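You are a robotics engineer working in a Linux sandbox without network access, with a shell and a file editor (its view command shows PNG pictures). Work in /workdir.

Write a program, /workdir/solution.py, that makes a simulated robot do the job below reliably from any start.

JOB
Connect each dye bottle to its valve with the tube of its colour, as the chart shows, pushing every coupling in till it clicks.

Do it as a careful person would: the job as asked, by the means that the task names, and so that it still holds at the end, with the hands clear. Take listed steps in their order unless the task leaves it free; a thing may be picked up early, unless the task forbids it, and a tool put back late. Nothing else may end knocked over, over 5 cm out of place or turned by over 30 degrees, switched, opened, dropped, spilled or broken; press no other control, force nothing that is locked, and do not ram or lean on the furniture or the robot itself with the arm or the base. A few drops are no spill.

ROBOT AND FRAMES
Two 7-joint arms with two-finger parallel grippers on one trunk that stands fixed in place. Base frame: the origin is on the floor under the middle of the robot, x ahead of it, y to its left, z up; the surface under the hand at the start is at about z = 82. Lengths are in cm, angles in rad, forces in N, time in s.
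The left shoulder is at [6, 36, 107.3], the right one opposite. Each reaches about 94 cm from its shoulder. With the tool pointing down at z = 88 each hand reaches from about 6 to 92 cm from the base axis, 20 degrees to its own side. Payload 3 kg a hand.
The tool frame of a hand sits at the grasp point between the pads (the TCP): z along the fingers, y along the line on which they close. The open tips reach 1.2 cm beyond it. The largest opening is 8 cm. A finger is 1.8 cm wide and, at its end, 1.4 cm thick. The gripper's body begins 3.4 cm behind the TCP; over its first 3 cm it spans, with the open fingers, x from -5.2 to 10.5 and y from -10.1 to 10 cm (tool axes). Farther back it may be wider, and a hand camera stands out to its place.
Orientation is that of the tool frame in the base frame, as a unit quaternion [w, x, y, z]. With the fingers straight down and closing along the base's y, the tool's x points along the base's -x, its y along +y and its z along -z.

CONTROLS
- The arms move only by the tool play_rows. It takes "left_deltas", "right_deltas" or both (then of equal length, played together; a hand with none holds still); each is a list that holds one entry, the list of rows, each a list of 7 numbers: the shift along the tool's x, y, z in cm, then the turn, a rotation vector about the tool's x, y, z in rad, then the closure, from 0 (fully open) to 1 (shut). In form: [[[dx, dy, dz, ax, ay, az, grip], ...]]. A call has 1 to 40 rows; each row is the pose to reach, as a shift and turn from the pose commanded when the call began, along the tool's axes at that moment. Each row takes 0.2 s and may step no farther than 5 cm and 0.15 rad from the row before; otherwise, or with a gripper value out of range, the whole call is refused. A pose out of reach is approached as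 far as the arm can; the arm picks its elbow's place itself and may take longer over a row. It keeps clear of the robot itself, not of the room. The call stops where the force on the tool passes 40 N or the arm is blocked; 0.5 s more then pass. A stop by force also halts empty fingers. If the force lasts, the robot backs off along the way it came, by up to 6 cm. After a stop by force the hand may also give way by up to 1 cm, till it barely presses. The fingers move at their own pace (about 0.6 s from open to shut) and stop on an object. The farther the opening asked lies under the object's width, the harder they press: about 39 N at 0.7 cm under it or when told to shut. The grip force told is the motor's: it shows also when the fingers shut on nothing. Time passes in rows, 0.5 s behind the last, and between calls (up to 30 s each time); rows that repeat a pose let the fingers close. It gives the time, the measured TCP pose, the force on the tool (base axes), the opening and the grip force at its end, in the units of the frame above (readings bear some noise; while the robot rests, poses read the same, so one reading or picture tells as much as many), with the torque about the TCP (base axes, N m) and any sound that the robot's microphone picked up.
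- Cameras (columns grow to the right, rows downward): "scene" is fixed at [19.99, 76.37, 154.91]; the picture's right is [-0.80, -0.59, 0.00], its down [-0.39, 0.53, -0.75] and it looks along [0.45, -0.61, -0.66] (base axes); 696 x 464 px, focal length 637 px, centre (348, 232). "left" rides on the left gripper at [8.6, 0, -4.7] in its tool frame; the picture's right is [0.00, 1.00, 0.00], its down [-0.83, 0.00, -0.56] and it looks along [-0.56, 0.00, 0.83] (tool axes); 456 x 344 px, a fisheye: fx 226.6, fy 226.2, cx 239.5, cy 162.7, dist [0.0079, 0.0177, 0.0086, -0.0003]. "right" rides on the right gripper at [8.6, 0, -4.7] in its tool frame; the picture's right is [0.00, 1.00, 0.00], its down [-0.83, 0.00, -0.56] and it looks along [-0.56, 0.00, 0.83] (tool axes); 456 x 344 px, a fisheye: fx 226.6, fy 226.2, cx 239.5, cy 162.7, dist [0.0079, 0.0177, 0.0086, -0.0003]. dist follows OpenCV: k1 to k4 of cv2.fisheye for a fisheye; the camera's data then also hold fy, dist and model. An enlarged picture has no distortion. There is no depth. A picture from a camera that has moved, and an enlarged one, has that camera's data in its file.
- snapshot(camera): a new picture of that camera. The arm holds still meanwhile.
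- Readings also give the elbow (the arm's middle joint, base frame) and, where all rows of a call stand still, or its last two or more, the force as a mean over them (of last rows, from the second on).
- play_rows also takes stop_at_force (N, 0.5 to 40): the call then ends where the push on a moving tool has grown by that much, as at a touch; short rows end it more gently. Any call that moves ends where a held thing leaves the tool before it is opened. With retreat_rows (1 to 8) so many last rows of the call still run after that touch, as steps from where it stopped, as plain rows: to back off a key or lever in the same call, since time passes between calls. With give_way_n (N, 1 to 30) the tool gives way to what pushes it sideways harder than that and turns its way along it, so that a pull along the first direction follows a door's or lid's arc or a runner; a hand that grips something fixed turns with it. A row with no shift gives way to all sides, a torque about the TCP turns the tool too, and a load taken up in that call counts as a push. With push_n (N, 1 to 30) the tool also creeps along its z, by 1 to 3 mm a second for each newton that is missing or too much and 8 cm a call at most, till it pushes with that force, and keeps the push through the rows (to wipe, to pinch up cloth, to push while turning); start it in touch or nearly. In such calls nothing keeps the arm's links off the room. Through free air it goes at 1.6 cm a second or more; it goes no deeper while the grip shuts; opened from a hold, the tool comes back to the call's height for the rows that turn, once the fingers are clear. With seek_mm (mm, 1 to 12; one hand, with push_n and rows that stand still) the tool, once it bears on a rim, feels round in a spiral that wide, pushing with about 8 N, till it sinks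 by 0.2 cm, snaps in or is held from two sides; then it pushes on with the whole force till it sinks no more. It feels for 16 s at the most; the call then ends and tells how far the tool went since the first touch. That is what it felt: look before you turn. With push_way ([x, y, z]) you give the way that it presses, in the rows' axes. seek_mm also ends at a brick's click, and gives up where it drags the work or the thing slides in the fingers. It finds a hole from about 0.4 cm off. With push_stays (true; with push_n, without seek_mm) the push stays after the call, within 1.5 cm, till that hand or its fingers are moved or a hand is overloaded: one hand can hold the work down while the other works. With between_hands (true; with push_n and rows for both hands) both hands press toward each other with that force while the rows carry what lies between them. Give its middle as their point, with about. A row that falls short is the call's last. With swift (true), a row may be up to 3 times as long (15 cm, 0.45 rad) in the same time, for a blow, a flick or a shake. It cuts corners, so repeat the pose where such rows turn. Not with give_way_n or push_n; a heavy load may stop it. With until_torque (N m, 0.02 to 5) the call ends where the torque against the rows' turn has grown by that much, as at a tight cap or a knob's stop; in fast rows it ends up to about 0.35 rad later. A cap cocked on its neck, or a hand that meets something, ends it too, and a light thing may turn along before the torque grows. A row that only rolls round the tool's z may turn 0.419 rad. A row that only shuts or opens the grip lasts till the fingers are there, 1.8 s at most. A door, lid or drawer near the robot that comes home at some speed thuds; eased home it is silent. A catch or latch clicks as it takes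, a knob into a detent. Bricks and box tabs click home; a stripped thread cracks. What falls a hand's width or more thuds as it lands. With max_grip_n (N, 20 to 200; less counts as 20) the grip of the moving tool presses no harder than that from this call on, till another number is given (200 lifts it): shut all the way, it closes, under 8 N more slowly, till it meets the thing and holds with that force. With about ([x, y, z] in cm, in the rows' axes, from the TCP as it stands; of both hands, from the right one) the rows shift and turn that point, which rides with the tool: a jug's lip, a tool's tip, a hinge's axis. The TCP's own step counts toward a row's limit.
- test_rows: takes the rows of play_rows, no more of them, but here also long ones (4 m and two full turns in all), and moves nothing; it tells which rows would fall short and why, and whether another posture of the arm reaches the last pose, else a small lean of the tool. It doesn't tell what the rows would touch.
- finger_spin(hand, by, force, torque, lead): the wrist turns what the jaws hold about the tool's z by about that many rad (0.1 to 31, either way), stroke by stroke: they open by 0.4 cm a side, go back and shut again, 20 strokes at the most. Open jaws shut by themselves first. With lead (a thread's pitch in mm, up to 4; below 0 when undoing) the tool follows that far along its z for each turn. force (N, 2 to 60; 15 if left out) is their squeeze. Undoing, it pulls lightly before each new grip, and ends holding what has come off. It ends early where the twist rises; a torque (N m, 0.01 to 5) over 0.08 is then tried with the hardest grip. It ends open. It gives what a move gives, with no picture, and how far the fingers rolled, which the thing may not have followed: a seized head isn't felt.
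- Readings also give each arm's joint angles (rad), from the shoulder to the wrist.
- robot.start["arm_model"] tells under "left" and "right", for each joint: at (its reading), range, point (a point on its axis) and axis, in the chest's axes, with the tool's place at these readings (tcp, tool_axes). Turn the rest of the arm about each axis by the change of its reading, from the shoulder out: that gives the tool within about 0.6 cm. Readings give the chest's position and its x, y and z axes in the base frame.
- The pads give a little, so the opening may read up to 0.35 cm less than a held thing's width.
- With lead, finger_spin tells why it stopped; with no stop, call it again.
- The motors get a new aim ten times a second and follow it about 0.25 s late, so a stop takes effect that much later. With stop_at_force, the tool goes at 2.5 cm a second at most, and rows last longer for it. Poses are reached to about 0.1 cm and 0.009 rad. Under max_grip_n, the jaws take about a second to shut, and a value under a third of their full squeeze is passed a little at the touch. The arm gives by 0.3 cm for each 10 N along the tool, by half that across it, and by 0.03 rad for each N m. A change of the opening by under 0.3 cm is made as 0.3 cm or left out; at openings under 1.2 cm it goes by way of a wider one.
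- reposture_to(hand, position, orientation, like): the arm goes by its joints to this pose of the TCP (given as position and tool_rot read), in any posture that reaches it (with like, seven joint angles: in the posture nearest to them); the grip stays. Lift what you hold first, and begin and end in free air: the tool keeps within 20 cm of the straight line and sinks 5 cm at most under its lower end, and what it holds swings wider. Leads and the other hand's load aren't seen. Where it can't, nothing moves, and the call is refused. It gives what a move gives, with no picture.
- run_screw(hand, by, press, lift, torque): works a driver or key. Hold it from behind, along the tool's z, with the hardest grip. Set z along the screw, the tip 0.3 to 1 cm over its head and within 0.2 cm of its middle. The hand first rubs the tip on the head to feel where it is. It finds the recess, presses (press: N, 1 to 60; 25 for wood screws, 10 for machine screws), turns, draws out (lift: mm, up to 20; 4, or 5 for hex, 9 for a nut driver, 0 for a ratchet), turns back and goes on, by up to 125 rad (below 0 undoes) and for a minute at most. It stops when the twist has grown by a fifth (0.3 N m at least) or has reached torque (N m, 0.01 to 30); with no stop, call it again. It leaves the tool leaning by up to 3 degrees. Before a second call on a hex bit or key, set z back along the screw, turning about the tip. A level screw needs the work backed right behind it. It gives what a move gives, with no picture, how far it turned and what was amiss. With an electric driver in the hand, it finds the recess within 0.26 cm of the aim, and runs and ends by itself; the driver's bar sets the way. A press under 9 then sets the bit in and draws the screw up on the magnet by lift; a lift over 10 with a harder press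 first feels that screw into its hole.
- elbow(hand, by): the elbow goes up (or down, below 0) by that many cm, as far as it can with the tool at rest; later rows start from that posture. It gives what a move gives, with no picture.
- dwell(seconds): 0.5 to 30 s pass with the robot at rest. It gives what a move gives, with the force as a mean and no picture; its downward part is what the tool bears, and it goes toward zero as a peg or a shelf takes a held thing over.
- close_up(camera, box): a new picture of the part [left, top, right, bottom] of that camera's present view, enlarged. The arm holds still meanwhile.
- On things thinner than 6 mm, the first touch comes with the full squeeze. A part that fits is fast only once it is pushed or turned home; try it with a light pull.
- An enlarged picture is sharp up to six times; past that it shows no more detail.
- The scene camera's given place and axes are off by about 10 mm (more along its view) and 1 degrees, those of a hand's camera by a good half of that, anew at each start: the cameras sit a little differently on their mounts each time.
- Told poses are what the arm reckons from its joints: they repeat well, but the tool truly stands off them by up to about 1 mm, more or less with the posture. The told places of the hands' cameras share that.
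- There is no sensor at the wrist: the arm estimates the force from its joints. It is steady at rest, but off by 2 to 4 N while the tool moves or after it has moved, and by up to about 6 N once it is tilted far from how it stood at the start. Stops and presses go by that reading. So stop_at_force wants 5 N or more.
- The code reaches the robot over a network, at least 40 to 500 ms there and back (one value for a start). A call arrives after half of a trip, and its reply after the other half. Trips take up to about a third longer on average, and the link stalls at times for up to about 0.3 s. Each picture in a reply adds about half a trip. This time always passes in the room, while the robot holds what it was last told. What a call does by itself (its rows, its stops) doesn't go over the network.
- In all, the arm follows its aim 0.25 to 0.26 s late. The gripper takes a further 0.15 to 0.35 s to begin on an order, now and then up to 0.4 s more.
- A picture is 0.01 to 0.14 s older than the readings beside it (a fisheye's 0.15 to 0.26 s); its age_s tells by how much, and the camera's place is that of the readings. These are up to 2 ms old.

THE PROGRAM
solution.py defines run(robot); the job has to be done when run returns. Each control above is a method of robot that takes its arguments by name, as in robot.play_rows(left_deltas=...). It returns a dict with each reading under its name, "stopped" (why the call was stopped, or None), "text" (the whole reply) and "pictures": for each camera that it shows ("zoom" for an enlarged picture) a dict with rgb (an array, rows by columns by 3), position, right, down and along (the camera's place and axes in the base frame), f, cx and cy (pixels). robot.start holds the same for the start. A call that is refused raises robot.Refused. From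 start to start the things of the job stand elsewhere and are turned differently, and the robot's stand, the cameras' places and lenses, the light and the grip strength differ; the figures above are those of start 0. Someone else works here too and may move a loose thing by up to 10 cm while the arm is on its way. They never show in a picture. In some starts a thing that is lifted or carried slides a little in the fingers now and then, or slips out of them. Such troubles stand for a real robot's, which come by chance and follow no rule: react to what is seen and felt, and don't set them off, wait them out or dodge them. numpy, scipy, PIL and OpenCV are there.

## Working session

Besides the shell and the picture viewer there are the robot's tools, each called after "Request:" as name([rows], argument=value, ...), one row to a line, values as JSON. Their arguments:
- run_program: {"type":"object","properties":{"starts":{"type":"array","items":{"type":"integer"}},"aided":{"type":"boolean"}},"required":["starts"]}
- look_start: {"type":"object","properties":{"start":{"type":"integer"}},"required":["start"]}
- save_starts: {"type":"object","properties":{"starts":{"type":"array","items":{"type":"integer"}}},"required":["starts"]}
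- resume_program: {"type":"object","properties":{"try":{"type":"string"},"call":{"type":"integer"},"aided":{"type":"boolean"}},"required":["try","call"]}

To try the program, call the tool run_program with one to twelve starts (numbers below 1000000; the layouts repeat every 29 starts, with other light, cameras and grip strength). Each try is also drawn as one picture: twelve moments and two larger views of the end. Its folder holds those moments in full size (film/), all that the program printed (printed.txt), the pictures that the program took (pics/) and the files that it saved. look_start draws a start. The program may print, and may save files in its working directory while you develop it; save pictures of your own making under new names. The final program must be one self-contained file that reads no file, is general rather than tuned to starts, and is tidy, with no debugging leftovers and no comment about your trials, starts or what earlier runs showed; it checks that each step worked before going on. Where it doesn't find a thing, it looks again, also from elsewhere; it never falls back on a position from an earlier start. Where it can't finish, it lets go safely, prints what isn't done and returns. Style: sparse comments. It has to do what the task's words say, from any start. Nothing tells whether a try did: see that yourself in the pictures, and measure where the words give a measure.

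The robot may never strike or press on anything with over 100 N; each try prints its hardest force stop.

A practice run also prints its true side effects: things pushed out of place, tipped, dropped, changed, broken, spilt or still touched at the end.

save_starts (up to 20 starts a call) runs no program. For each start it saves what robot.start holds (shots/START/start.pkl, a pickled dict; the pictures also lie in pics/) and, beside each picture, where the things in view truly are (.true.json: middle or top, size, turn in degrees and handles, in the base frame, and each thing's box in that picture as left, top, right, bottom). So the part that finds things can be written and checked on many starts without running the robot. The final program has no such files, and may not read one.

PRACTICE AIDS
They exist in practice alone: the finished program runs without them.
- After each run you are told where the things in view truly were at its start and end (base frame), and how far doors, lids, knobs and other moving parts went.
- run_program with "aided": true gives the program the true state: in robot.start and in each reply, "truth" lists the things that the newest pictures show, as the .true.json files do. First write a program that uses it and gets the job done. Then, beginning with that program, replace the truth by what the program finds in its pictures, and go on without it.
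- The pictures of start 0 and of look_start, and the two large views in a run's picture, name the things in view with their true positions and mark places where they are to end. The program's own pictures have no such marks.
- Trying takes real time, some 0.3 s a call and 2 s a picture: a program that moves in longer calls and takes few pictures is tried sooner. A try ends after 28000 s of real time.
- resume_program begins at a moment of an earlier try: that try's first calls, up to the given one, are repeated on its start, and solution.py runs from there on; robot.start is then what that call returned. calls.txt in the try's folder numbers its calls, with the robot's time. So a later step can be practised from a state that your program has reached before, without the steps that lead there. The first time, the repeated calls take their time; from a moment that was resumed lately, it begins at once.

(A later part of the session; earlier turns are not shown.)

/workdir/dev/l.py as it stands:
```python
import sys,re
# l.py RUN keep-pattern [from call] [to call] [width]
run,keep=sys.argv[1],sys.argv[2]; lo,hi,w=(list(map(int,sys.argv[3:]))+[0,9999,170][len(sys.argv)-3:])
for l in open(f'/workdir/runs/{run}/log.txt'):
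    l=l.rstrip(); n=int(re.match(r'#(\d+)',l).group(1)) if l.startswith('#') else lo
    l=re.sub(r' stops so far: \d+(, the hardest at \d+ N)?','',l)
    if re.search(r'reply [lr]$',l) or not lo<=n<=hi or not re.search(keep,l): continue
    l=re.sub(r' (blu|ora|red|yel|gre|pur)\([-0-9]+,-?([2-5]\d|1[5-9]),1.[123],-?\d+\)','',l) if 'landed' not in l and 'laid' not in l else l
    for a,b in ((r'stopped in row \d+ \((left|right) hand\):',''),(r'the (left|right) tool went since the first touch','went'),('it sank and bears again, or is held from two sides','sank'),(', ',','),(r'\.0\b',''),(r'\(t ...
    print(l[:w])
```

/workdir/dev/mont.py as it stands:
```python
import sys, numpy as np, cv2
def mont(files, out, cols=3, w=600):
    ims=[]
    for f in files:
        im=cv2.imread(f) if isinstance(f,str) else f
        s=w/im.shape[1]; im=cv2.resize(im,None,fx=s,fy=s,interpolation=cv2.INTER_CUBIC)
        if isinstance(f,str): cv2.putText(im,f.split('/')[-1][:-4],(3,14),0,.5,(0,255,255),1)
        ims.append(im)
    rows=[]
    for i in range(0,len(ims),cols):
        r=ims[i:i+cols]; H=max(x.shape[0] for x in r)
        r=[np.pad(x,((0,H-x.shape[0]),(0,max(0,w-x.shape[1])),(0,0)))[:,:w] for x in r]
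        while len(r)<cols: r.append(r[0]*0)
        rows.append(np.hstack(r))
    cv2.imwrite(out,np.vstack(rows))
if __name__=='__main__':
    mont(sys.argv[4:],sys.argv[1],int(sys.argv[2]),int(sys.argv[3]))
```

```bash
cd /workdir && cat src/a_vision.py
```

```text
"""Connects the dye bottles of a dosing unit to their valves, as the chart beside it shows.

Lengths are in cm. One hand plugs a coupling in while the other holds the loose unit down.
"""
import collections
import contextlib
import itertools
import re

import cv2
import numpy as np
from scipy.optimize import least_squares, linear_sum_assignment
from scipy.spatial.transform import Rotation

BENCH = 82.0
TRAY_FLOOR = 0.5
PITCH = 4.2
VALVE_HEIGHT = 2.6
BOTTLE_ROW = np.array([8.3, 0.0, 6.2])
RADIUS, HALF_BODY, TO_TIP = 0.71, 1.32, 2.6
FERRULE, TO_FERRULE = 0.39, 1.8
TUBE, SEATED = 0.25, 1.28
X, Y, Z = np.eye(3)

# Hue of each dye, and how far below and above it a pixel may lie (degrees).
HUES = {"red": (-2, 22, 12), "orange": (23, 12, 13), "yellow": (49, 12, 22),
        "green": (130, 35, 35), "blue": (228, 22, 20), "purple": (272, 22, 30)}


def normed(v):
    return v / (np.linalg.norm(v, axis=-1, keepdims=True) + 1e-12)


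def about_z(angle):
    return Rotation.from_rotvec(angle * Z).as_matrix()


def heading(yaw, pitch=0.0):
    return np.stack(np.broadcast_arrays(np.cos(yaw) * np.cos(pitch), np.sin(yaw) * np.cos(pitch),
                                        np.sin(pitch)), -1)


def wrapped(angle):
    return (angle + np.pi) % (2 * np.pi) - np.pi


def ramp(value, zero, one):
    return np.clip((value - zero) / (one - zero), 0, 1)


def patch_points(centre, across, down, half_w, half_h, step):
    s = np.arange(-round(half_w / step), round(half_w / step) + 1) * step
    t = np.arange(-round(half_h / step), round(half_h / step) + 1) * step
    return centre + s[None, :, None] * across + t[:, None, None] * down


def white_point(rgb):
    image = rgb.astype(np.float32)
    top, low = image.max(2), image.min(2)
    pale = (top - low < 0.3 * top) & (top < 250)
    if pale.sum() < 200:
        return np.full(3, 220, np.float32)
    white = np.median(image[pale & (top >= np.percentile(top[pale], 85))], axis=0)
    return white * max(1.0, 170 / white.mean())


class View:
    """A picture with its camera; `mount` corrects the told place (turn, shift; camera axes)."""

    def __init__(self, picture, mount=None, white=None):
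        self.white = white_point(picture["rgb"]) if white is None else white
        self.image = (picture["rgb"] / self.white).astype(np.float32)
        u, _, vt = np.linalg.svd(np.array([picture[k] for k in ("right", "down", "along")], float))
        self.told_axes, self.told_place = u @ vt, np.array(picture["position"], float)
        self.f = np.array([picture["f"], picture.get("fy", picture["f"])], float)
        self.c = np.array([picture["cx"], picture["cy"]], float)
        self.k = np.array(picture["dist"], float) if picture.get("model") == "fisheye" else None
        self.set_mount(np.zeros(6) if mount is None else mount)

    def set_mount(self, mount):
        self.axes = Rotation.from_rotvec(mount[:3]).as_matrix() @ self.told_axes
        self.place = self.told_place + mount[3:] @ self.told_axes

    def _stretch(self, t):
        t2, k = t * t, self.k
        return 1 + t2 * (k[0] + t2 * (k[1] + t2 * (k[2] + t2 * k[3])))

    def project(self, points):
        q = (np.asarray(points, float) - self.place) @ self.axes.T
        if self.k is None:
            return q[..., :2] / np.maximum(q[..., 2:], 1e-3) * self.f + self.c
        r = np.hypot(q[..., 0], q[..., 1]) + 1e-9
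        t = np.arctan2(r, q[..., 2])
        return q[..., :2] * (t * self._stretch(t) / r)[..., None] * self.f + self.c

    def ray(self, pixels):
        m = (np.asarray(pixels, float) - self.c) / self.f
        if self.k is None:
            return normed(np.concatenate([m, np.ones_like(m[..., :1])], -1) @ self.axes)
        d = np.linalg.norm(m, axis=-1) + 1e-9
        t = d
        for _ in range(12):
            t = d / self._stretch(t)
        return np.concatenate([m * (np.sin(t) / d)[..., None], np.cos(t)[..., None]], -1) @ self.axes

    def on_level(self, pixels, z):
        r = self.ray(pixels)
        return self.place + r * ((z - self.place[2]) / np.minimum(r[..., 2], -1e-3))[..., None]

    def inside(self, pixels, margin=0):
        h, w = self.image.shape[:2]
        return ((pixels >= margin) & (pixels <= [w - 1 - margin, h - 1 - margin])).all(-1)

    def sample(self, points, image=None, order=cv2.INTER_LINEAR):
        """The picture at an array (rows, columns, 3) of points in the room."""
        return lookup(self.image if image is None else image, self.project(points), order)

    def _hue_share(self, colour):
        hue, saturation, value = cv2.split(
            cv2.cvtColor(cv2.GaussianBlur(self.image, (0, 0), 0.7), cv2.COLOR_RGB2HSV))
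        middle, below, above = HUES[colour]
        off = (hue - middle + 180) % 360 - 180
        return ramp(off, -below - 3, -below + 3) * ramp(off, above + 3, above - 3), saturation, value

    def tint(self, colour):
        """How strongly each pixel has that colour, from 0 to about 0.8."""
        share, saturation, value = self._hue_share(colour)
        return (share * saturation * value * ramp(saturation, 0.12, 0.3)).astype(np.float32)

    def silhouette(self, colour):
        """1 on a thing of that colour, its highlights and shade included, and 0 on a pale ground."""
        share, saturation, value = self._hue_share(colour)
        own = ramp(share * saturation, 0.05, 0.22)
        washed_out = ramp(saturation, 0.1, 0.2) * ramp(saturation, 0.36, 0.28)
        return (np.maximum(own, washed_out) * ramp(saturation * value, 0.02, 0.05)).astype(np.float32)


def lookup(image, pixels, order=cv2.INTER_LINEAR):
    uv = np.clip(pixels, -1e4, 1e4).astype(np.float32)
    return cv2.remap(image, uv[..., 0], uv[..., 1], order)


class Solid:
    """A box from `low` to `high` in a frame of its own."""

    def __init__(self, origin, axes, low, high):
        self.origin, self.axes, self.low, self.high = origin, axes, np.array(low), np.array(high)

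    def gap(self, points):
        q = (points - self.origin) @ self.axes
        out = np.maximum(self.low - q, q - self.high)
        return np.linalg.norm(np.maximum(out, 0), axis=-1) + np.minimum(out.max(-1), 0)

    def hides(self, eye, points, margin=0.25):
        start, way = (eye - self.origin) @ self.axes, (points - eye) @ self.axes + 1e-9
        a, b = (self.low - margin - start) / way, (self.high + margin - start) / way
        enter, leave = np.minimum(a, b).max(-1), np.maximum(a, b).min(-1)
        return (enter < leave) & (enter < 1) & (leave > 0)


class Unit:
    """The dosing unit. Its x goes into the sockets, its y to the left; origin amid the valve faces.

    Sockets 0 to 5 are the valves and 6 to 11 the bottles, each from left to right.
    """

    def __init__(self, origin, yaw):
        self.origin, self.yaw, self.axes = np.array(origin, float), float(yaw), about_z(yaw)
        row = np.outer((2.5 - np.arange(6)) * PITCH, Y)
        self.places = np.vstack([row, row + BOTTLE_ROW])
        self.sockets = self.world(self.places)
        self.bench = self.origin[2] - VALVE_HEIGHT
        self.dyes = self.world([[[10.6, y + dy, z] for dy in (-1.2, -0.9, 0.9, 1.2) for z in (6.6, 7.2, 7.8)]
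                                for y in row[:, 1]])

    def world(self, local):
        return self.origin + np.asarray(local, float) @ self.axes.T

    def local(self, point):
        return (np.asarray(point, float) - self.origin) @ self.axes

    def solids(self, plugged):
        boxes = [((0.6, -13, -2.6), (8, 13, 2.8)), ((0, -11.4, -0.9), (0.6, 11.4, 0.9)),
                 ((8, -13, -2.6), (17.5, 13, 4.2)), ((8.3, -11.4, 4.2), (10.3, 11.4, 7.1)),
                 ((10.3, -12.5, 4.2), (14.3, 12.5, 11.5)), ((10.8, -12, 11.5), (13.8, 12, 13.8))]
        boxes += [(self.places[s] - [3.5, 0.7, 0.7], self.places[s] + [0, 0.7, 0.7]) for s in plugged]
        return [Solid(self.origin, self.axes, *box) for box in boxes]


def rough_unit(view):
    """Where the white block with its row of coloured bottles stands, and how well that fits."""
    image = cv2.GaussianBlur(view.image, (0, 0), 1.0)
    top, low = image.max(2), image.min(2)
    white, dark = ramp(low, 0.4, 0.65), ramp(top, 0.55, 0.4)
    vivid = ramp((top - low) / (top + 0.1), 0.3, 0.5)
    gaps, centres = np.arange(-2, 3) * PITCH, (np.arange(6) - 2.5) * PITCH
    marks = [(white, [(x, y, 2.45) for x in (3.8, 6.3) for y in np.linspace(-12, 12, 9)]),
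             (white, [(0.6, y, z) for y in (-12.2, *gaps, 12.2) for z in (-1.5, 1.0)]),
             (dark, [(-1.5, y, -2.35) for y in np.linspace(-12, 12, 9)]),
             (dark, [(8.3, y, 4.05) for y in gaps]),
             (1 - white, [(x, y, 2.45) for x in (3.8, 6.3) for y in (-14, 14)]),
             (vivid, [(11.0, y + d, 6.8) for y in centres for d in (-1.3, 1.3)]),
             (white, [(10.4, y, 11.2) for y in centres]),
             (dark, [(12.3, y, 13.8) for y in centres])]
    step = 0.5
    floor = patch_points(np.array([65.0, 0, BENCH + VALVE_HEIGHT]), Y, X, 60, 45, step)
    levels = {(n, z): view.sample(floor + z * Z, cue)
              for n, (cue, points) in enumerate(marks) for z in {p[2] for p in points}}
    best = (None, 0.0)
    for yaw in np.radians(np.arange(-30, 31, 3)):
        score = np.zeros(floor.shape[:2], np.float32)
        for n, (_, points) in enumerate(marks):
            for point in points:
                shift = np.round(about_z(yaw)[:2] @ point / step).astype(int)
                score += np.roll(levels[n, point[2]], -shift, (0, 1)) / (len(points) * len(marks))
        i, j = np.unravel_index(score.argmax(), score.shape)
        if score[i, j] > best[1]:
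            best = (Unit(floor[i, j], yaw), float(score[i, j]))
    return best


def find_bore(view, centre, axes, search):
    """The pixel of the dark bore of a socket near `centre`, or None."""
    step, radius = 0.05, 0.6
    if not view.inside(view.project(centre), 6):
        return None
    points = patch_points(centre, axes[:, 1], axes[:, 2], search + radius, search + radius, step)
    grey = view.sample(points, order=cv2.INTER_CUBIC).mean(2)
    n = round(radius / step)
    r = np.hypot(*np.mgrid[-n:n + 1, -n:n + 1]) * step
    score = cv2.matchTemplate(grey, ramp(r, 0.25, 0.45).astype(np.float32), cv2.TM_CCOEFF_NORMED,
                              mask=(r <= radius).astype(np.float32))
    score = np.nan_to_num(score, nan=0, posinf=0, neginf=0)
    i, j = np.unravel_index(score.argmax(), score.shape)
    if score[i, j] < 0.75 or not (0 < i < score.shape[0] - 1 and 0 < j < score.shape[1] - 1):
        return None
    window = grey[i:i + 2 * n + 1, j:j + 2 * n + 1]
    if window[(r > 0.45) & (r < radius)].mean() - window[r < 0.2].mean() < 0.07:
        return None

    def peak(a, b, c):
        return 0.5 * (a - c) / min(a - 2 * b + c, -1e-9)

    shift = peak(*score[i, j - 1:j + 2]) * axes[:, 1] + peak(*score[i - 1:i + 2, j]) * axes[:, 2]
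    return view.project(points[i + n, j + n] + shift * step)


def fit_unit(views, unit, sockets, searches, mount=None):
    """Fits the unit to the bores of `sockets`; without a `mount`, its height and the mount as well.

    Gives the unit, the mount and the sockets seen where the fit puts them, once for each view.
    """
    free = 10 if mount is None else 3
    start = np.array([*unit.origin[:2], unit.yaw, unit.origin[2], *(np.zeros(6) if mount is None else mount)])
    spread = np.array([1.0, 1.0, 0.06, 0.5, 0.01, 0.01, 0.01, 0.5, 0.5, 0.7])[:free]

    def build(values):
        values = np.concatenate([values, start[free:]])
        for view in views:
            view.set_mount(values[4:])
        return Unit(values[[0, 1, 3]], values[2]), values[4:]

    def misses(values):
        placed = build(values)[0].sockets
        return np.concatenate([view.project(placed[list(bores)]) - np.array(list(bores.values()))
                               for view, bores in zip(views, found) if bores])

    values = start[:free]
    for search in searches:
        unit = build(values)[0]
        found = [{s: bore for s in sockets
                  if (bore := find_bore(view, unit.sockets[s], unit.axes, search)) is not None}
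                 for view in views]
        if not any(found):
            return unit, start[4:], []
        values = least_squares(lambda v: np.append(misses(v) / 0.4, (v - start[:free]) / spread),
                               values, loss="soft_l1").x
    close = np.linalg.norm(misses(values), axis=1) < 1.2
    return *build(values), [s for s, good in zip(itertools.chain(*found), close) if good]


def outlines(view, centres, axes):
    """Pixels round the outlines of coupling bodies at these poses, and their outward normals."""
    to_eye = view.place - centres
    along = (to_eye * axes).sum(-1, keepdims=True)
    aside = to_eye - along * axes
    near, across = normed(aside)[:, None], np.cross(axes, normed(aside))[:, None]
    edge = np.arccos(np.minimum(RADIUS / (np.linalg.norm(aside, axis=-1, keepdims=True) + 1e-9), 0.999))
    share = np.linspace(0, 1, 16)
    turns = {end: edge + share * (np.where(end * along > HALF_BODY, 2 * np.pi, 0) - 2 * edge) for end in (-1, 1)}
    rear, front = (view.project((centres + end * HALF_BODY * axes)[:, None] + RADIUS * (
        np.cos(turn)[..., None] * near + np.sin(turn)[..., None] * across)) for end, turn in turns.items())
    front = front[:, ::-1]
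    between = np.linspace(0, 1, 12)[1:-1, None]
    corners = np.concatenate([rear, rear[:, -1:] + between * (front[:, :1] - rear[:, -1:]),
                              front, front[:, -1:] + between * (rear[:, :1] - front[:, -1:])], 1)
    sides = np.roll(corners, -1, 1) - corners
    points = corners + sides / 2
    normals = sides[..., ::-1] * [1, -1]
    outward = np.sign((normals * (points - points.mean(1, keepdims=True))).sum((1, 2), keepdims=True))
    behind_ferrule = np.abs((turns[-1][:, 1:] + turns[-1][:, :-1]) / 2 - np.pi) < 0.6
    normals[:, :len(share) - 1][behind_ferrule] = 0
    return points, normals * outward


def ferrule_outlines(view, centres, axes):
    """As outlines, for the grey ferrule's end; the normals point inwards, as the colour lies round it."""
    ends, across = centres - TO_FERRULE * axes, normed(np.cross(axes, Z))[:, None]
    turn = np.linspace(0, 2 * np.pi, 36, endpoint=False)[:, None]
    points = view.project(ends[:, None] + FERRULE * (np.cos(turn) * across
                                                     + np.sin(turn) * np.cross(axes[:, None], across)))
    return points, view.project(ends)[:, None] - points


def fit_coupling(views, images, frame, centre, spread, starts=((0, 0, 0, 0, 0),), ferrule=False):
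    """Fits a coupling to the edges in each view's image; it is thought to lie along the x of `frame`.

    `spread` is the doubt about its shift along the frame's axes, its yaw and its pitch.
    Gives the body's middle, its axis and the share of its outline that shows.
    """
    scales = [view.f[0] / np.linalg.norm(view.place - centre) for view in views]
    parts = [(outlines, 1.0)] + ferrule * [(ferrule_outlines, 0.5)]
    random = np.random.default_rng(0)

    def poses(values):
        return centre + values[:, :3] @ frame.T, heading(values[:, 3], values[:, 4]) @ frame.T

    def steps(values, images, reach, shape):
        for view, image, scale in zip(views, images, scales):
            points, normals = shape(view, *poses(values))
            offset = normed(normals) * max(1.2, reach * scale)
            inner, outer = lookup(image, points - offset), lookup(image, points + offset)
            lengths = np.linalg.norm(normals, axis=-1)
            floor = 1.0 if ferrule else np.maximum(inner, outer) + 0.1
            yield (inner - outer) / floor, lengths / lengths.sum(1, keepdims=True)

    def misfit(values, images, reach):
        return 0.004 * np.square(values / spread).sum(1) - sum(
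            share * (step * weight).sum(1) for shape, share in parts
            for step, weight in steps(values, images, reach, shape))

    def refined(mean):
        covariance = np.diag(np.square(spread))
        for reach in (0.25, 0.12, 0.06, 0.025):
            blurred = [cv2.GaussianBlur(i, (0, 0), max(0.3, 0.5 * reach * s)) for i, s in zip(images, scales)]
            covariance += np.diag(np.square(0.4 * reach * np.array(spread)))
            for _ in range(7):
                values = random.multivariate_normal(mean, covariance, 300)
                best = values[np.argsort(misfit(values, blurred, reach))[:30]]
                covariance = (best - mean).T @ (best - mean) / len(best)
                mean = best.mean(0)
        return mean[None]

    fit = min(map(refined, np.array(starts, float)), key=lambda values: misfit(values, images, 0.05)[0])
    shown = min(((step > 0.2) * weight).sum() for step, weight in steps(fit, images, 0.07, outlines))
    middle, axis = poses(fit)
    return middle[0], axis[0], float(shown)


def tinted(view, spots, colours):
    """Whether each set of spots shows its colour."""
    return np.array([np.median(view.sample(row[None], view.tint(colour))) > 0.07
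                     for row, colour in zip(spots, colours)])


def sorted_colours(views, spots, percentile):
    """Gives each of six sets of spots a colour of its own, or None."""
    table = np.mean([[np.percentile(view.sample(spots, view.tint(colour)), percentile, axis=-1)
                      for colour in HUES] for view in views], axis=0).T
    chosen = linear_sum_assignment(-table)[1]
    if (chosen == table.argmax(1)).all() and table.max(1).min() > 0.06:
        return [list(HUES)[n] for n in chosen]
    return None


def read_chart(view, bench):
    """The colour of the line that ends at each of the chart's six valve dots, and the chart's board."""
    pitch, height, lean = 6.35, 7.6, 0.55
    grey = view.image.max(2)
    match = np.zeros_like(grey)
    for radius in (2.5, 3.5, 4.5, 6):
        n = int(np.ceil(1.7 * radius))
        dot = ramp(np.hypot(*np.mgrid[-n:n + 1, -n:n + 1]), radius - 1, radius + 1).astype(np.float32)
        padded = cv2.copyMakeBorder(grey, n, n, n, n, cv2.BORDER_REPLICATE)
        match = np.maximum(match, cv2.matchTemplate(padded, dot, cv2.TM_CCOEFF_NORMED))
    peaks = np.argwhere((match == cv2.dilate(match, np.ones((7, 7)))) & (match > 0.75) & (grey < 0.5))
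    dots = view.on_level(peaks[np.argsort(-match[tuple(peaks.T)])[:40], ::-1], bench + height)
    for first, last in itertools.permutations(dots, 2):
        span = first - last
        if abs(np.linalg.norm(span) / (5 * pitch) - 1) > 0.12 or span[1] < abs(span[0]):
            continue
        off = np.linalg.norm(np.linspace(first, last, 6)[:, None] - dots, axis=-1)
        if off.min(1).max() > 0.9:
            continue
        row, left = dots[off.argmin(1)], normed(span)
        up = np.cos(lean) * Z + np.sin(lean) * np.cross(left, Z)
        stub = patch_points(1.4 * up, left, up, 0.4, 0.3, 0.1).reshape(-1, 3)
        colours = sorted_colours([view], row[:, None] + stub, 75)
        if colours:
            axes = np.column_stack([np.cross(left, up), left, up])
            return colours, Solid(row.mean(0), axes, (0, -21, -9), (8, 21, 22))
    return None, None


class Ground:
    """The bench round the unit, seen from above in one picture, less what the solids hide."""

    STEP = 0.15

    def __init__(self, view, unit, solids, edge):
        self.view = view
        centre = np.array([unit.origin[0] + 2, view.place[1], unit.bench + RADIUS + TRAY_FLOOR / 2])
        self.points = patch_points(centre, Y, X, 36, 27, self.STEP)
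        self.pixels = view.project(self.points)
        coarse = self.points[::2, ::2]
        hidden = np.any([solid.hides(view.place, coarse) for solid in solids], axis=0)
        hidden = hidden.repeat(2, 0).repeat(2, 1)[:self.points.shape[0], :self.points.shape[1]]
        self.seen = (view.inside(self.pixels) & ~hidden & (self.points[..., 0] > edge)
                     & (np.abs(self.points[..., 1] - unit.origin[1]) < 57))
        self.tints = {colour: lookup(view.tint(colour), self.pixels) * self.seen for colour in HUES}

    def clutter(self, colour, middle=None, axis=None):
        """Where tubes lie, less that colour: all of it, or only the stretch at `middle`."""
        taken = np.any([tint > 0.07 for name, tint in self.tints.items() if name != colour], axis=0)
        if middle is not None:
            offset, way = (self.points - middle)[..., :2], normed(axis[:2])
            apart = np.linalg.norm(offset - np.clip(offset @ way, -3, 1)[..., None] * way, axis=-1)
            taken |= (self.tints[colour] > 0.07) & (apart > 1.25)
        return taken.astype(np.float32)

    def lies_left(self, colour, middle, axis):
        """Whether the rest of a tube lies to the left of its coupling."""
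        offsets = self.points[self.tints[colour] > 0.1] - middle
        return (offsets[np.linalg.norm(offsets, axis=1) < 20] @ np.cross(Z, axis)).sum() > 0

    def at(self, image, points):
        cells = (np.asarray(points)[..., 1::-1] - self.points[0, 0, 1::-1]) / self.STEP
        flat = lookup(image.astype(np.float32), cells.reshape(-1, cells.shape[-2], 2))
        return flat.reshape(cells.shape[:-1])

    def couplings(self, colour):
        """The couplings of that colour that lie about, as (middle, axis towards the stem, doubt)."""
        tint = self.tints[colour]
        thick = cv2.morphologyEx(tint, cv2.MORPH_OPEN, disc(3))
        thick = cv2.GaussianBlur(thick * (cv2.morphologyEx(tint, cv2.MORPH_OPEN, disc(13)) < 0.08), (0, 0), 3)
        peaks = np.argwhere((thick == cv2.dilate(thick, disc(4))) & (thick > 0.06))
        found = []
        for i, j in sorted(peaks, key=lambda p: -thick[tuple(p)])[:8]:
            if any(np.linalg.norm((self.points[i, j] - middle)[:2]) < 1.2 for middle, *_ in found):
                continue
            strength = np.minimum(tint / thick[i, j], 1)
            centre, yaw = self._likeliest(strength, self.points[i, j])
            middle, axis, shown = fit_coupling([self.view], [self.view.tint(colour)], about_z(yaw), centre,
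                                               [0.4, 0.3, 0.15, 0.2, 0.05])
            behind, before = (self._tube_behind(strength, middle, way) for way in (axis, -axis))
            if shown > 0.55 and behind > 0.12:
                found.append((middle, axis, 6 * max(0, 0.9 - shown) + 1.5 * (before > 0.5 * behind)))
        return found

    def stretches(self, colour):
        """Points along the tube of that colour, as (point, direction up to its sign)."""
        tint, found = cv2.GaussianBlur(self.tints[colour], (0, 0), 1.5), []
        yaws = np.radians(np.arange(0, 180, 10))
        along = np.linspace(-1.2, 1.2, 9)[:, None] * heading(yaws)[:, None]
        ridge = (tint > 0.06) & (tint > 2 * cv2.morphologyEx(tint, cv2.MORPH_OPEN, disc(4)))
        while ridge.any():
            cell = np.unravel_index((tint * ridge).argmax(), tint.shape)
            point = self.points[cell]
            ridge &= np.linalg.norm(self.points - point, axis=-1) > 1.5
            line = self.at(tint, point + along).min(1)
            if line.max() > 0.5 * tint[cell]:
                low = self.view.on_level(self.view.project(point), point[2] - RADIUS + TUBE)
                found.append((low, heading(yaws[line.argmax()])))
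        return found

    def _likeliest(self, strength, near):
        yaws = np.radians(np.arange(0, 180, 10))
        axes, sides = heading(yaws)[:, None], heading(yaws + np.pi / 2)[:, None]

        def mean(centre, across):
            a, b = (m.reshape(-1, 1) for m in np.meshgrid(np.linspace(-1.15, 1.15, 7), across))
            return self.at(strength, centre + a * axes + b * sides).mean(1)

        centres = [near + [*shift, 0] for shift in itertools.product(np.linspace(-0.6, 0.6, 5), repeat=2)]
        score = np.array([mean(c, (-0.45, 0, 0.45)) - 0.7 * mean(c, (-1.15, 1.15)) for c in centres])
        i, j = np.unravel_index(score.argmax(), score.shape)
        ways = (yaws[j], yaws[j] + np.pi)
        return centres[i], max(ways, key=lambda yaw: self._tube_behind(strength, centres[i], heading(yaw)))

    def _tube_behind(self, strength, middle, axis):
        back, swing = np.meshgrid(np.linspace(2.6, 4.1, 6), np.linspace(-0.3, 0.3, 13), indexing="ij")
        points = middle - back[..., None] * heading(np.arctan2(axis[1], axis[0]) + swing)
        return self.at(strength, points).max(1).mean()


def disc(radius):
    return cv2.getStructuringElement(cv2.MORPH_ELLIPSE, (2 * radius + 1, 2 * radius + 1))
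```

View /workdir/start0/pics/000_scene.png

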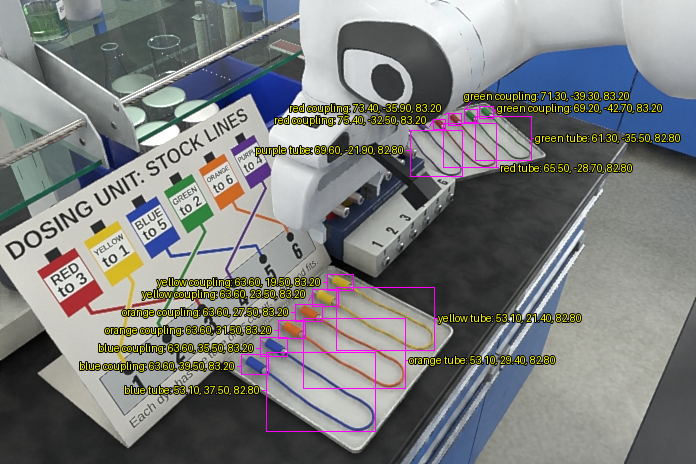

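```bash
cd /workdir && ls runs | tail -8; ls runs/021_start2 | grep -v pkl; python dev/l.py 021_start2 "aim|in |sought|push|hold|PLUGG|TROUBLE|rest|elbow|inside" 0 2000 230 | head -120; cat dev/kin.py | head -80
```

```text
020_start13
020_start18
020_start2
020_start24
020_start27
021_start0
021_start13
021_start2
calls.txt
film
film.png
log.txt
pics
printed.txt
solution.py
#1 p0 t2 rest left [-.073,-.604,-.281,2.581,-.112,.956,-.271] [-5.6,37.41,137.8]
#14 p6 t19 rest left [-.016,-.663,-.122,2.639,-.066,.962,-.087] [-7.02,36.8,137.19]
#18 p7 t25 rest right [-.915,-.464,.312,2.463,.309,.983,-.775] [3.69,-28.79,139.07]
#57 p19 t89 aim [.02,.28,-.1] yellow [62.28,1.84,85.28] socket [65.65,1.78,84.66] TRUE ([63.1,1.8,84.5],1,0)
#58 p19 t91 in True [-.09,.08,.03] [-.1,-1.3,-.4] yellow [62.68,1.85,85.34] TRUE ([63.5,1.8,84.6],1,0)
#59 p19 t97 reply l went: [.46,0,.02] sank
#59 p19 t97 sought [.61,-.02,.09] yellow [63.38,1.76,85.4] TRUE ([64.2,1.7,84.6],1,1)
#63 p19 t107 hold [.08,-.13,-.02] [-1.7,-2,20.9]
#64 p19 t112 push 20 True ['snap'] [.51,.01,-.01] [-4.7,1,2] yellow [63.87,1.77,85.39] TRUE ([64.7,1.7,84.6],1,1)
#71 p19 t127 rest right [-.925,-.466,.318,2.464,.316,.979,-.785] [3.71,-28.72,139]
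#71 p19 t127 PLUGGED 0 yel(-11,-8,.6,-58)
#77 p21 t134 TROUBLE the yellow coupling is not as it seemed yel(-11,-8,.6,-58)
#81 p21 t142 rest left [-.056,-.667,-.087,2.649,-.026,.958,-.119] [-7.1,35.99,137.22]
#85 p21 t147 rest right [-.934,-.463,.326,2.457,.319,.984,-.787] [3.89,-28.69,139.09]
#102 p25 t177 aim [.02,.39,-.1] yellow [70.6,-2.28,91.54] socket [73.98,-2.33,90.86] TRUE ([71.5,-2.4,90.8],1,0)
#103 p25 t179 in True [-.09,.01,-.01] [-.3,-1.1,-.6] yellow [71.02,-2.3,91.51] TRUE ([71.9,-2.4,90.7],1,0)
#104 p25 t191 reply l went: [.65,.02,.07] sank
#104 p25 t191 sought [.78,.02,.14] yellow [71.89,-2.28,91.66] TRUE ([72.7,-2.4,90.9],1,1)
#108 p25 t201 hold [-.06,.03,0] [-4.9,-.1,20.4]
#109 p25 t204 push 20 True [] [.25,-.02,-.01] [-5.4,1,.3] yellow [72.09,-2.3,91.66] TRUE ([72.9,-2.4,90.9],1,2)
#110 p25 t207 reply l the force on the tool passed its limit at 40 N 
#110 p25 t207 push 29 True [] [.52,-.06,-.04] [5.5,-2.7,-2.3] yellow [72.36,-2.33,91.63] TRUE ([73.2,-2.4,90.8],1,1)
#114 p25 t218 rest right [-.904,-.457,.3,2.457,.3,.983,-.775] [3.7,-29.09,139.08]
#122 p27 t228 aim [0,.39,-.1] yellow [71.01,-2.28,91.59] socket [74.31,-2.36,90.86] TRUE ([71.9,-2.4,90.8],0,0)
#123 p27 t232 in True [.12,.04,.06] [-2.9,-.8,-.2] yellow [71.57,-2.26,91.63] TRUE ([72.4,-2.3,90.8],0,1)
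#124 p27 t249 sought [1.24,.29,.15] yellow [72.69,-2.02,91.72] TRUE ([73.5,-2.1,90.9],0,3)
#128 p27 t258 hold [-.11,.02,.01] [-4.1,-1.4,20.4]
#129 p27 t260 push 20 True [] [.12,-.02,.01] [-5.6,.6,-.7] yellow [72.81,-2.05,91.73] TRUE ([73.6,-2.1,90.9],0,3)
#130 p27 t263 reply l the force on the tool passed its limit at 40 N 
#130 p27 t263 push 29 True [] [.33,-.04,-.02] [-1.8,.3,-1.7] yellow [73.02,-2.07,91.7] TRUE ([73.8,-2.2,90.9],0,2)
#134 p27 t273 rest right [-.873,-.459,.274,2.464,.29,.972,-.764] [3.3,-29.3,139.1]
#142 p29 t284 aim [-.04,.38,-.1] yellow [71.76,-1.96,91.47] socket [75.25,-2.17,90.86] TRUE ([72.6,-2.1,90.7],-3,0)
#143 p29 t286 in True [-.04,.04,.05] [-2.3,-.8,0] yellow [72.32,-1.95,91.61] TRUE ([73.1,-2,90.8],-3,0)
#144 p29 t297 reply l went: [.81,-.04,.08] sank
#144 p29 t297 sought [.92,.07,.14] yellow [73.28,-1.97,91.7] TRUE ([74.1,-2.1,90.9],-2,2)
#148 p29 t306 hold [-.13,.02,.03] [-1.8,-.3,18.8]
#149 p29 t309 push 20 True [] [.05,-.01,.02] [-.3,.5,.3] yellow [73.31,-1.98,91.72] TRUE ([74.1,-2.1,90.9],-2,2)
#150 p29 t314 push 29 True [] [.69,-.08,-.07] [-1.6,-1.3,.1] yellow [73.94,-2.09,91.63] TRUE ([74.7,-2.2,90.8],-2,1)
#154 p29 t324 rest right [-.833,-.464,.25,2.471,.276,.972,-.738] [2.82,-29.5,139.09]
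#154 p29 t324 TROUBLE the yellow coupling doesn't click home yel(0,11,2.5,-6) yel(4,6,8.9,-2)
#158 p29 t330 rest right [-.843,-.466,.258,2.468,.279,.974,-.742] [2.89,-29.28,139.1]
#172 p30 t354 rest left [.255,-.719,-.382,2.641,-.279,.984,.065] [-7.79,42.81,136.1]
#189 p34 t384 aim [-.12,.43,-.1] yellow [72.53,-1.84,91.31] socket [76.07,-2.25,90.86] TRUE ([73.6,-2,90.7],-6,0)
#190 p34 t386 in True [-.2,.02,-.04] [-2.8,-.5,1] yellow [72.85,-1.86,91.3] TRUE ([74,-2,90.7],-6,0)
#191 p34 t389 reply l went: [.52,-.04,.01] sank
#191 p34 t389 sought [.44,.06,.04] yellow [73.49,-1.88,91.38] TRUE ([74.6,-2,90.8],-6,0)
#195 p34 t398 hold [-.05,-.1,-.01] [-1.3,-.3,19.7]
#196 p34 t403 push 20 False ['snap'] [.79,-.05,0] [-19,5,3] yellow [74.24,-2,91.38] TRUE ([75.3,-2.2,90.8],-6,0)
#202 p34 t416 rest right [-.833,-.475,.255,2.475,.276,.977,-.733] [2.6,-29.21,139.11]
#202 p34 t416 PLUGGED 7
#204 p34 t420 rest left [.162,-.691,-.307,2.637,-.213,.974,.009] [-7.5,40.7,136.71]
#229 p38 t464 aim [-.11,.26,0] green [64.89,-1.07,85.17] socket [68.13,-1.26,84.64] TRUE ([65.5,-1.1,84.4],-6,0)
#230 p38 t467 in True [-.14,.08,0] [-.8,-.3,-1.3] green [65.26,-1.07,85.25] TRUE ([65.9,-1.1,84.5],-6,0)
#231 p38 t470 reply r went: [.65,-.06,.11] sank
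#231 p38 t470 sought [.5,.11,.12] green [65.9,-1.11,85.37] TRUE ([66.5,-1.2,84.6],-6,0)
#236 p38 t482 rest right [-1.141,-.529,.529,2.461,.447,1.028,-.869] [5.69,-25.42,138.19]
#240 p40 t489 inside 1 green [66.08,-1.08,84.73] [.99,-.11,0] .98 [.67,.04,.07] TRUE ([66.5,-1.2,84.6],-6,-1)
#247 p40 t504 hold [-.07,.08,.01] [-5,.9,19.4]
#248 p40 t508 push 20 True ['snap'] [.44,0,.01] [6.5,-2.2,.8] green [66.06,-1.03,85.39] TRUE ([66.9,-1.2,84.6],-7,-1)
#254 p40 t522 rest right [-1.185,-.545,.565,2.457,.475,1.042,-.883] [6.19,-24.69,137.91]
#254 p40 t522 PLUGGED 1 gre(-12,-8,.6,-65)
#256 p40 t527 rest left [-.049,-.667,-.124,2.648,-.052,.953,-.126] [-7.2,36.39,137.19]
#273 p44 t557 aim [-.09,.35,.1] green [71.74,-10.36,91.48] socket [75.51,-10.53,90.84] TRUE ([72.9,-10.4,90.7],-6,0)
#274 p44 t559 in True [-.07,.06,.03] [-1.2,1.5,-.1] green [72.14,-10.36,91.55] TRUE ([73.2,-10.4,90.7],-6,0)
#275 p44 t569 reply r went: [.48,-.12,-.02] sank
#275 p44 t569 sought [.58,0,.08] green [72.78,-10.49,91.6] TRUE ([73.9,-10.5,90.8],-4,0)
#280 p44 t580 hold [-.04,.04,-.04] [-5.5,-.8,20.1]
#281 p44 t584 push 20 True ['snap'] [.57,.03,0] [-4.5,-.1,-.3] green [73.31,-10.51,91.61] TRUE ([74.4,-10.6,90.8],-5,0)
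#288 p44 t598 rest left [-.003,-.66,-.161,2.634,-.086,.967,-.096] [-6.89,37.31,137.31]
#288 p44 t598 PLUGGED 9
#311 p48 t638 aim [-.11,.24,0] red [64.43,-5.27,85.26] socket [67.68,-5.44,84.64] TRUE ([65.1,-5.4,84.5],-6,0)
#312 p48 t641 in True [.44,.07,.04] [-.4,-.8,-1] red [65.31,-5.3,85.3] TRUE ([66,-5.4,84.6],-6,0)
#317 p48 t653 rest right [-1.557,-.74,.85,2.442,.738,1.192,-1.084] [11.99,-18.59,134.3]
#321 p50 t661 inside 2 red [65.58,-5.31,84.68] [.99,-.11,.01] .98 [.56,-.01,.02] TRUE ([66,-5.4,84.6],-6,-1)
#328 p50 t677 hold [-.05,.05,-.03] [-1.8,-1.8,19.7]
#329 p50 t681 push 20 True ['snap'] [.51,-.01,-.03] [4.7,-.6,.7] red [65.6,-5.23,85.32] TRUE ([66.5,-5.4,84.7],-7,2)
#335 p50 t695 rest right [-2.702,.74,2.283,2.456,-.545,1.072,-.094] [-7.01,-49.01,134.3]
#335 p50 t695 PLUGGED 2 red(-13,-12,.6,-66)
#353 p54 t725 aim [-.1,.4,-.1] red [73.08,2.29,91.5] socket [76.7,1.9,90.86] TRUE ([74.2,2.1,90.7],-6,0)
#354 p54 t728 in True [-.06,-.01,.04] [-1.1,-1.1,1.8] red [73.47,2.28,91.59] TRUE ([74.6,2.1,90.8],-6,0)
#355 p54 t730 reply l went: [.59,-.04,.09] sank
#355 p54 t730 sought [.54,.01,.11] red [74.06,2.23,91.66] TRUE ([75.2,2.1,90.8],-6,1)
#359 p54 t740 hold [-.01,-.07,-.01] [-4.2,-4.2,21.4]
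#360 p54 t745 push 20 True ['snap'] [.77,0,.01] [-4.6,.2,.5] red [74.79,2.15,91.68] TRUE ([75.9,2,90.8],-6,1)
#366 p54 t758 rest right [-2.569,.857,2.196,2.442,-.681,1.152,.014] [-7.78,-52.8,131.71]
#366 p54 t758 PLUGGED 6
#368 p54 t762 rest left [-.188,-.653,.003,2.648,.061,.942,-.222] [-6.39,33.61,137.4]
#393 p58 t807 aim [-.11,.17,.1] purple [63.57,-9.43,85.79] socket [67.32,-9.57,84.64]
#394 p58 t810 in True [.01,.05,.01] [-1,-.6,-1.2] purple [64.08,-9.45,85.8]
#395 p58 t813 reply r went: [.59,-.1,.05] sank
#395 p58 t813 sought [.66,.02,.12] purple [64.72,-9.55,85.91]
#400 p58 t824 hold [.03,-.07,-.04] [-7,-.2,19.4]
#401 p58 t828 push 20 True ['snap'] [.59,0,-.03] [.2,-1.1,-2.2] purple [65.27,-9.61,85.88]
#408 p58 t844 rest left [-.182,-.651,0,2.635,.038,.962,-.202] [-6.4,33.71,137.39]
#408 p58 t844 PLUGGED 3
#426 p62 t875 aim [-.11,.37,.1] purple [70.99,-18.71,91.42] socket [74.66,-18.87,90.84]
#427 p62 t877 in True [-.16,.03,.03] [.8,.5,-.6] purple [71.32,-18.74,91.51]
#428 p62 t884 reply r went: [.63,-.09,.04] sank
#428 p62 t884 sought [.66,.05,.1] purple [72.14,-18.81,91.58]
#432 p62 t893 hold [-.1,.05,-.04] [-6.1,-.1,19.3]
#433 p62 t898 push 20 True ['snap'] [.82,.02,.01] [.2,-1.2,-.9] purple [72.91,-18.88,91.6]
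#440 p62 t911 rest left [-.204,-.656,.017,2.641,.061,.96,-.215] [-6.4,33.29,137.4]
#440 p62 t911 PLUGGED 11
#442 p62 t915 rest right [-1.508,-.705,.815,2.449,.709,1.157,-1.068] [10.99,-19.49,135.01]
#464 p66 t958 aim [-.09,.23,0] blue [63.61,-13.77,85.85] socket [67.04,-14.1,84.66] TRUE ([64.5,-13.8,84.6],-5,1)
#465 p66 t961 in True [.01,-.01,.07] [-2.1,-.3,-1.5] blue [64.14,-13.84,85.88] TRUE ([65,-13.9,84.6],-5,0)
#466 p66 t978 sought [1.24,-.19,.22] blue [65.35,-14.13,86.03] TRUE ([66.1,-14.2,84.7],-5,3)
#471 p66 t990 rest left [.208,-.707,-.34,2.639,-.244,.99,.042] [-7.69,41.7,136.42]
#475 p68 t997 inside 4 blue [65.78,-14.03,84.7] [1,-.09,.03] 1 [.69,.08,.06] TRUE ([66.1,-14.2,84.6],-5,-1)
#482 p68 t1014 hold [-.02,.05,-.04] [-4.7,1.4,19.9]
#483 p68 t1017 push 20 True [] [.18,0,.01] [-4.8,-4.2,-.6] blue [65.45,-14.25,85.32] TRUE ([66.2,-14.2,84.6],-5,-1)
#484 p68 t1023 push 29 True ['snap'] [1.18,-.04,-.01] [-3.6,-2.7,1.4] blue [66.44,-14.37,85.3] TRUE ([67.1,-14.4,84.6],-5,-1)
#491 p68 t1038 rest left [-.618,-.71,.398,2.628,.372,1.011,-.461] [-4.21,24.79,136.19]
#491 p68 t1038 PLUGGED 4
#509 p72 t1068 aim [-.05,.35,0] blue [73.27,-6.42,91.93] socket [76.91,-6.37,90.84] TRUE ([74.2,-6.5,90.8],-3,1)
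#510 p72 t1071 in True [.01,0,.04] [-.7,-1.6,-1.8] blue [73.76,-6.4,91.95] TRUE ([74.7,-6.5,90.8],-3,0)
#511 p72 t1088 sought [.86,.1,.34] blue [74.61,-6.34,92.25] TRUE ([75.4,-6.3,91],-4,5)
#516 p72 t1098 rest right [-1.545,-.703,.836,2.435,.716,1.171,-1.08] [11.7,-19.61,134.99]
#520 p74 t1106 inside 8 blue [74.86,-6.32,90.95] [1,-.06,.01] .96 [.59,-.01,.09] TRUE ([75.3,-6.4,90.8],-2,-1)
#527 p74 t1121 hold [.02,.05,-.01] [-3.8,-.9,20.2]
exec(open('/workdir/dev/off.py').read())
ST=pickle.load(open('/workdir/shots/0/start.pkl','rb'))
class Arm:
    def __init__(s,name):
        m=ST['arm_model'][name]; s.at=np.array(m['at']); s.range=np.array(m['range']); s.P=np.array(m['point'])+[0,0,107.3]; s.A=np.array(m['axis']); s.tcp=np.array(m['tcp'])+[0,0,107.3]; s.R=np.array(m['tool_axes']).T
    def fk(s,q):
        R,t=np.eye(3),np.zeros(3); P=[];A=[]
        for p,a,d in zip(s.P,s.A,q-s.at):
            P.append(R@p+t); A.append(R@a); r=Rotation.from_rotvec(d*A[-1]).as_matrix(); R=r@R; t=r@(t-P[-1])+P[-1]
        return R@s.tcp+t,R@s.R,np.array(P),np.array(A)
    def step(s,q,p,R,n=30,bias=None):
        q=q.copy()
        for _ in range(n):
            t,r,P,A=s.fk(q); e=np.r_[(p-t)/100,Rotation.from_matrix(R@r.T).as_rotvec()]
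            J=np.vstack([np.cross(A,(t-P)/100).T,A.T]); Ji=J.T@np.linalg.inv(J@J.T+1e-4*np.eye(6)); d=Ji@e
            if bias is not None: d+=(np.eye(7)-Ji@J)@(bias-q)*.3
            q=np.clip(q+d*min(1,.3/(abs(d).max()+1e-9)),*s.range.T)
            if bias is None and abs(e).max()<1e-4: break
        return q,np.linalg.norm(s.fk(q)[0]-p)
    def path(s,q,p0,a0,p1,a1,n=25,show=False):
        for k in np.arange(1,n+1)/n:
            q,e=s.step(q,p0+k*(p1-p0),attitude(np.array(a0)+k*(np.array(a1)-a0)),5)
            if show and round(k*n)%5==0: print('   ',q,round(e,1))
        return q,e
ARM={n:Arm(n) for n in('left','right')}
```

```bash
cd /workdir && cat /tmp/t25.py; echo ------; cat /tmp/t26.py; echo -----; cat dev/off.py; python dev/l.py 021_start13 "." 60 400 260 | tail -30
```

```text
exec(open('/workdir/dev/kin.py').read())
a=ARM['right']
def cond(q):
    t,r,P,A=a.fk(q); J=np.vstack([np.cross(A,(t-P)/50).T,A.T]); return np.linalg.svd(J)[1][-1]
def solve(p,ang,s,q0):
    R=attitude(ang)
    def f(q):
        t,r,P,A=a.fk(q); w=normed(P[4]-P[0]); n=normed(np.cross(w,[0,-np.sin(s),np.cos(s)]))
        return np.r_[(t-p),30*Rotation.from_matrix(R@r.T).as_rotvec(),(P[3]-P[0])@n]
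    o=least_squares(f,q0,bounds=a.range.T); return o.x,o.cost
for p in ([51,-20,89.4],[51,4,89.4],[60,-8,89.4],[71,-26,89.4],[68,8,89.4]):
  for lean in (.5,):
    print(p,lean)
    for s in (0,.4,.8,1.2):
        best=[]
        for q0 in ([.3,.3,0,2,0,.5,-1],[-.8,.5,1,2,-1,.5,0],[-.8,.5,1,2,1,.5,-2]):
            q,c=solve(np.array(p),(np.pi/2,lean,-.55),s,np.array(q0,float))
            if c<.01 and not any(abs(q-b).max()<.05 for b in best): best.append(q); print('  ',s,q,round(cond(q),3),a.fk(q)[2][3].round())
------
exec(open('/workdir/dev/kin.py').read())
from multiprocessing import Pool
L=pickle.load(open('/tmp/layouts.pkl','rb'))
j=Job(types.SimpleNamespace(start=ST))
def cond(a,q):
    t,r,P,A=a.fk(q); J=np.vstack([np.cross(A,(t-P)/50).T,A.T]); return np.linalg.svd(J)[1][-1]
def nearest(a,p,ang,like):
    q=np.array(like,float); q,_=a.step(q,p,attitude(ang),40,bias=np.array(like,float)); return a.step(q,p,attitude(ang),10)
def seqs(s):
    o,yaw,th=L[s]; u=j.unit=Unit(o,yaw); sp=j.spot; out=[]
    def left_end(c):
        if c=='purple': p,y=left_end('red'); return p+8*heading(y+np.pi/2),y
        e=max([t for (n,_),t in th.items() if n==c+' coupling'],key=lambda t:t['centre'][1]); return np.array(e['centre'])+[0,0,.7],np.radians((e['yaw']+180)%180-90)
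    def ins(h,k):
        x,y,z=u.places[k]; l=.25 if k<6 else .38
        return [j.in_reach(h,-6,y-4.5,12.6+.8*z,0,.35),(u.world([-6.8,y-2.1,9]),(yaw,0,0)),(u.world([x-2,y,z+.7]),(yaw,l,-.1*h.side)),(u.world([x-2,y,z+9]),(yaw,l,0))]
    for c,v,b in (('yellow',0,7),('green',1,9),('red',2,6),('purple',3,11),('blue',4,8),('orange',5,10)):
        h=j.left if c in('yellow','blue','orange') else j.right
        try: p,y=left_end(c)
        except ValueError: continue
        l=u.local(p); bend=np.array([-19,u.places[v,1]]); far,near=(bend+k*heading(-1.05)[:2] for k in(22,14))
        w=[(sp(min(l[0]-3,8),l[1],20),(yaw,0,0)),(p+7*Z,(y,.25,0)),(p,(y,.25,0)),(p+22*Z,(y,.25,0)),j.in_reach(h,-9,l[1],44.5,0,.7),j.in_reach(h,*far,44.5,-1.05,.7),j.in_reach(h,*near,12.7,-1.05,.25)]
        out.append((c,h,w+(ins(h,v) if j.can_start(h,v) else [])))
        h=j.worker(b); p=sp(-12,u.places[v,1]-15,1.5)
        if h.side*p[1]<-23: h=j.other(h)
        for sk in np.arange(0,1.1,.2):
            if h.reaches(p,(yaw-1.05+sk,.38,0)): break
        out.append((c+'B',h,[(sp(-9,u.places[v,1]-15,20),(yaw,0,0)),(p+7*Z,(yaw-1.05+sk,.38,0)),(p,(yaw-1.05+sk,.38,0)),(p+11*Z,(yaw-1.05+sk,.38,0))]+ins(h,b)))
    return out
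def run1(arg):
    s,like=arg; bad=[]; lows=[]
    for name,h,w in seqs(s):
        a=ARM[h.name]; p0=np.array([44,j.unit.origin[1]+50*h.side,111]); a0=(0,.2,0); q,_=nearest(a,p0,a0,like); E=0;C=9;M=9;low=999
        for n,(p,ang) in enumerate(w):
            q,e=a.path(q,p0,a0,p,ang,n=8); p0,a0=p,ang
            m=np.minimum(q-a.range[:,0],a.range[:,1]-q); 
            if e>.3 or m.min()<.03: bad.append(f'{name}{n}:e{e:.1f},j{m.argmin()+1}')
            C=min(C,cond(a,q)); low=min(low,a.fk(q)[2][3][2])
        lows.append(low)
    return s,bad,round(min(lows))
if __name__=='__main__':
  for like in ([0,-.6,0,2.6,0,1,0],[-1.1,.7,1.3,2.5,-.7,1.1,0],[-1.1,1.2,1.4,2.4,-1.2,1.2,0]):
    a=ARM['right']; q,_=nearest(a,np.array([44,-50,111]),(0,.2,0),like); print('REST',q,a.fk(q)[2][3])
    for r in Pool(2).map(run1,[(s,like) for s in (0,2,5,13,14,18,20,9,11,27)]): print(r[0],r[2],' '.join(r[1])[:230])
-----
import sys,pickle,time,glob,re,ast,os,types
sys.path.insert(0,'/workdir/dev')
from mont import mont
exec(''.join(open(f'/workdir/src/{n}.py').read() for n in ('a_vision','b_robot','c_job')))
np.set_printoptions(suppress=True,linewidth=200,precision=2)
def note(*a): print(*a)
def ends(j): return ''
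def pk(r,n): return pickle.load(open(f'/workdir/runs/{r}/p{n:03d}.pkl','rb'))
def job_of(r):
    """a Job calibrated from the run's first pictures"""
    f=f'/tmp/job_{r}.pkl'; st=int(r.split('start')[1])%29
    j=Job(types.SimpleNamespace(start=pickle.load(open(f'/workdir/shots/{st}/start.pkl','rb'))))
    if os.path.exists(f): C=pickle.load(open(f,'rb'))
    else:
        C={}; pics={'left':[],'right':[]}; n=1
        while len(pics['left'])<7:
            (k,p),=pk(r,n)['pictures'].items(); pics[k].append(p); n+=1
        u=rough_unit(View(pics['right'][-6]))[0]
        for h,ps in (('right',pics['right'][-6:]),('left',pics['left'][:6])):
            vs=[View(p) for p in ps]; u,m,seen=fit_unit(vs,u,range(12),(1.5,.9,.5,.4)); C[h]=(m,u.bench,np.median([v.white for v in vs],axis=0))
        C['unit']=(u.origin,u.yaw); C['chart']=pics['left'][6]; pickle.dump(C,open(f,'wb'))
    j.unit=Unit(*C['unit'])
    for h in j.hands: h.mount,h.bench,h.white=C[h.name]
    c,j.board=read_chart(View(C['chart'],j.left.mount,j.left.white),j.left.bench); j.wanted=c+['red','yellow','blue','green','orange','purple']; j.edge=j.unit.origin[0]-FRONT_EDGE
    return j
def view_of(j,r,n,hand=None):
    d=pk(r,n); (k,p),=d['pictures'].items(); j.link.readings.update(d)
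    h=min(j.hands,key=lambda h:np.linalg.norm(h.position-p['position'])); return View(p,h.mount,h.white),h
def ground_of(j,r,n):
    v,h=view_of(j,r,n); return Ground(v,j.unit_for(h),j.solids(),j.edge),h
def draw(g,colour,extra=()):
    im=np.ascontiguousarray((np.clip(lookup(g.view.image,g.pixels),0,1.15)*220*(0.4+0.6*g.seen[...,None])).astype(np.uint8)[...,::-1])
    c=g.clutter(colour); im[(c>0)]=im[c>0]//2+np.array([100,0,100],np.uint8)
    cell=lambda q:tuple(np.round((q[1::-1]-g.points[0,0,1::-1])/g.STEP).astype(int).tolist())
    for p,a in g.stretches(colour): cv2.line(im,cell(p-.5*a),cell(p+.5*a),(0,0,0),1)
    for p,a,s in g.couplings(colour): cv2.arrowedLine(im,cell(p),cell(p+4*a),(255,255,0),1)
    for p in extra: cv2.circle(im,cell(p),5,(0,255,0),1)
    return np.ascontiguousarray(im[::-1,::-1])
#63 p19 t102 TROUBLE the right hand can't reach [51.3 2.7 90.1] yel(-12,-6,.7,-56) yel(-2,11,2.6,0)
#74 p19 t122 rest left [-.38,-.475,-.141,2.491,.038,.949,-.532] [-1.1,34.41,139.11]
#76 p19 t124 TROUBLE the right hand can't reach [ 44. -43.2 111. ] yel(-12,-6,.7,-56) yel(-2,11,2.6,0)
#79 p19 t128 rest left [-.374,-.478,-.147,2.498,.042,.942,-.531] [-1.29,34.51,139.09]
#85 p19 t133 TROUBLE the right hand can't reach [ 44. -43.2 111. ] yel(-12,-6,.7,-56) yel(-2,11,2.6,0)
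```

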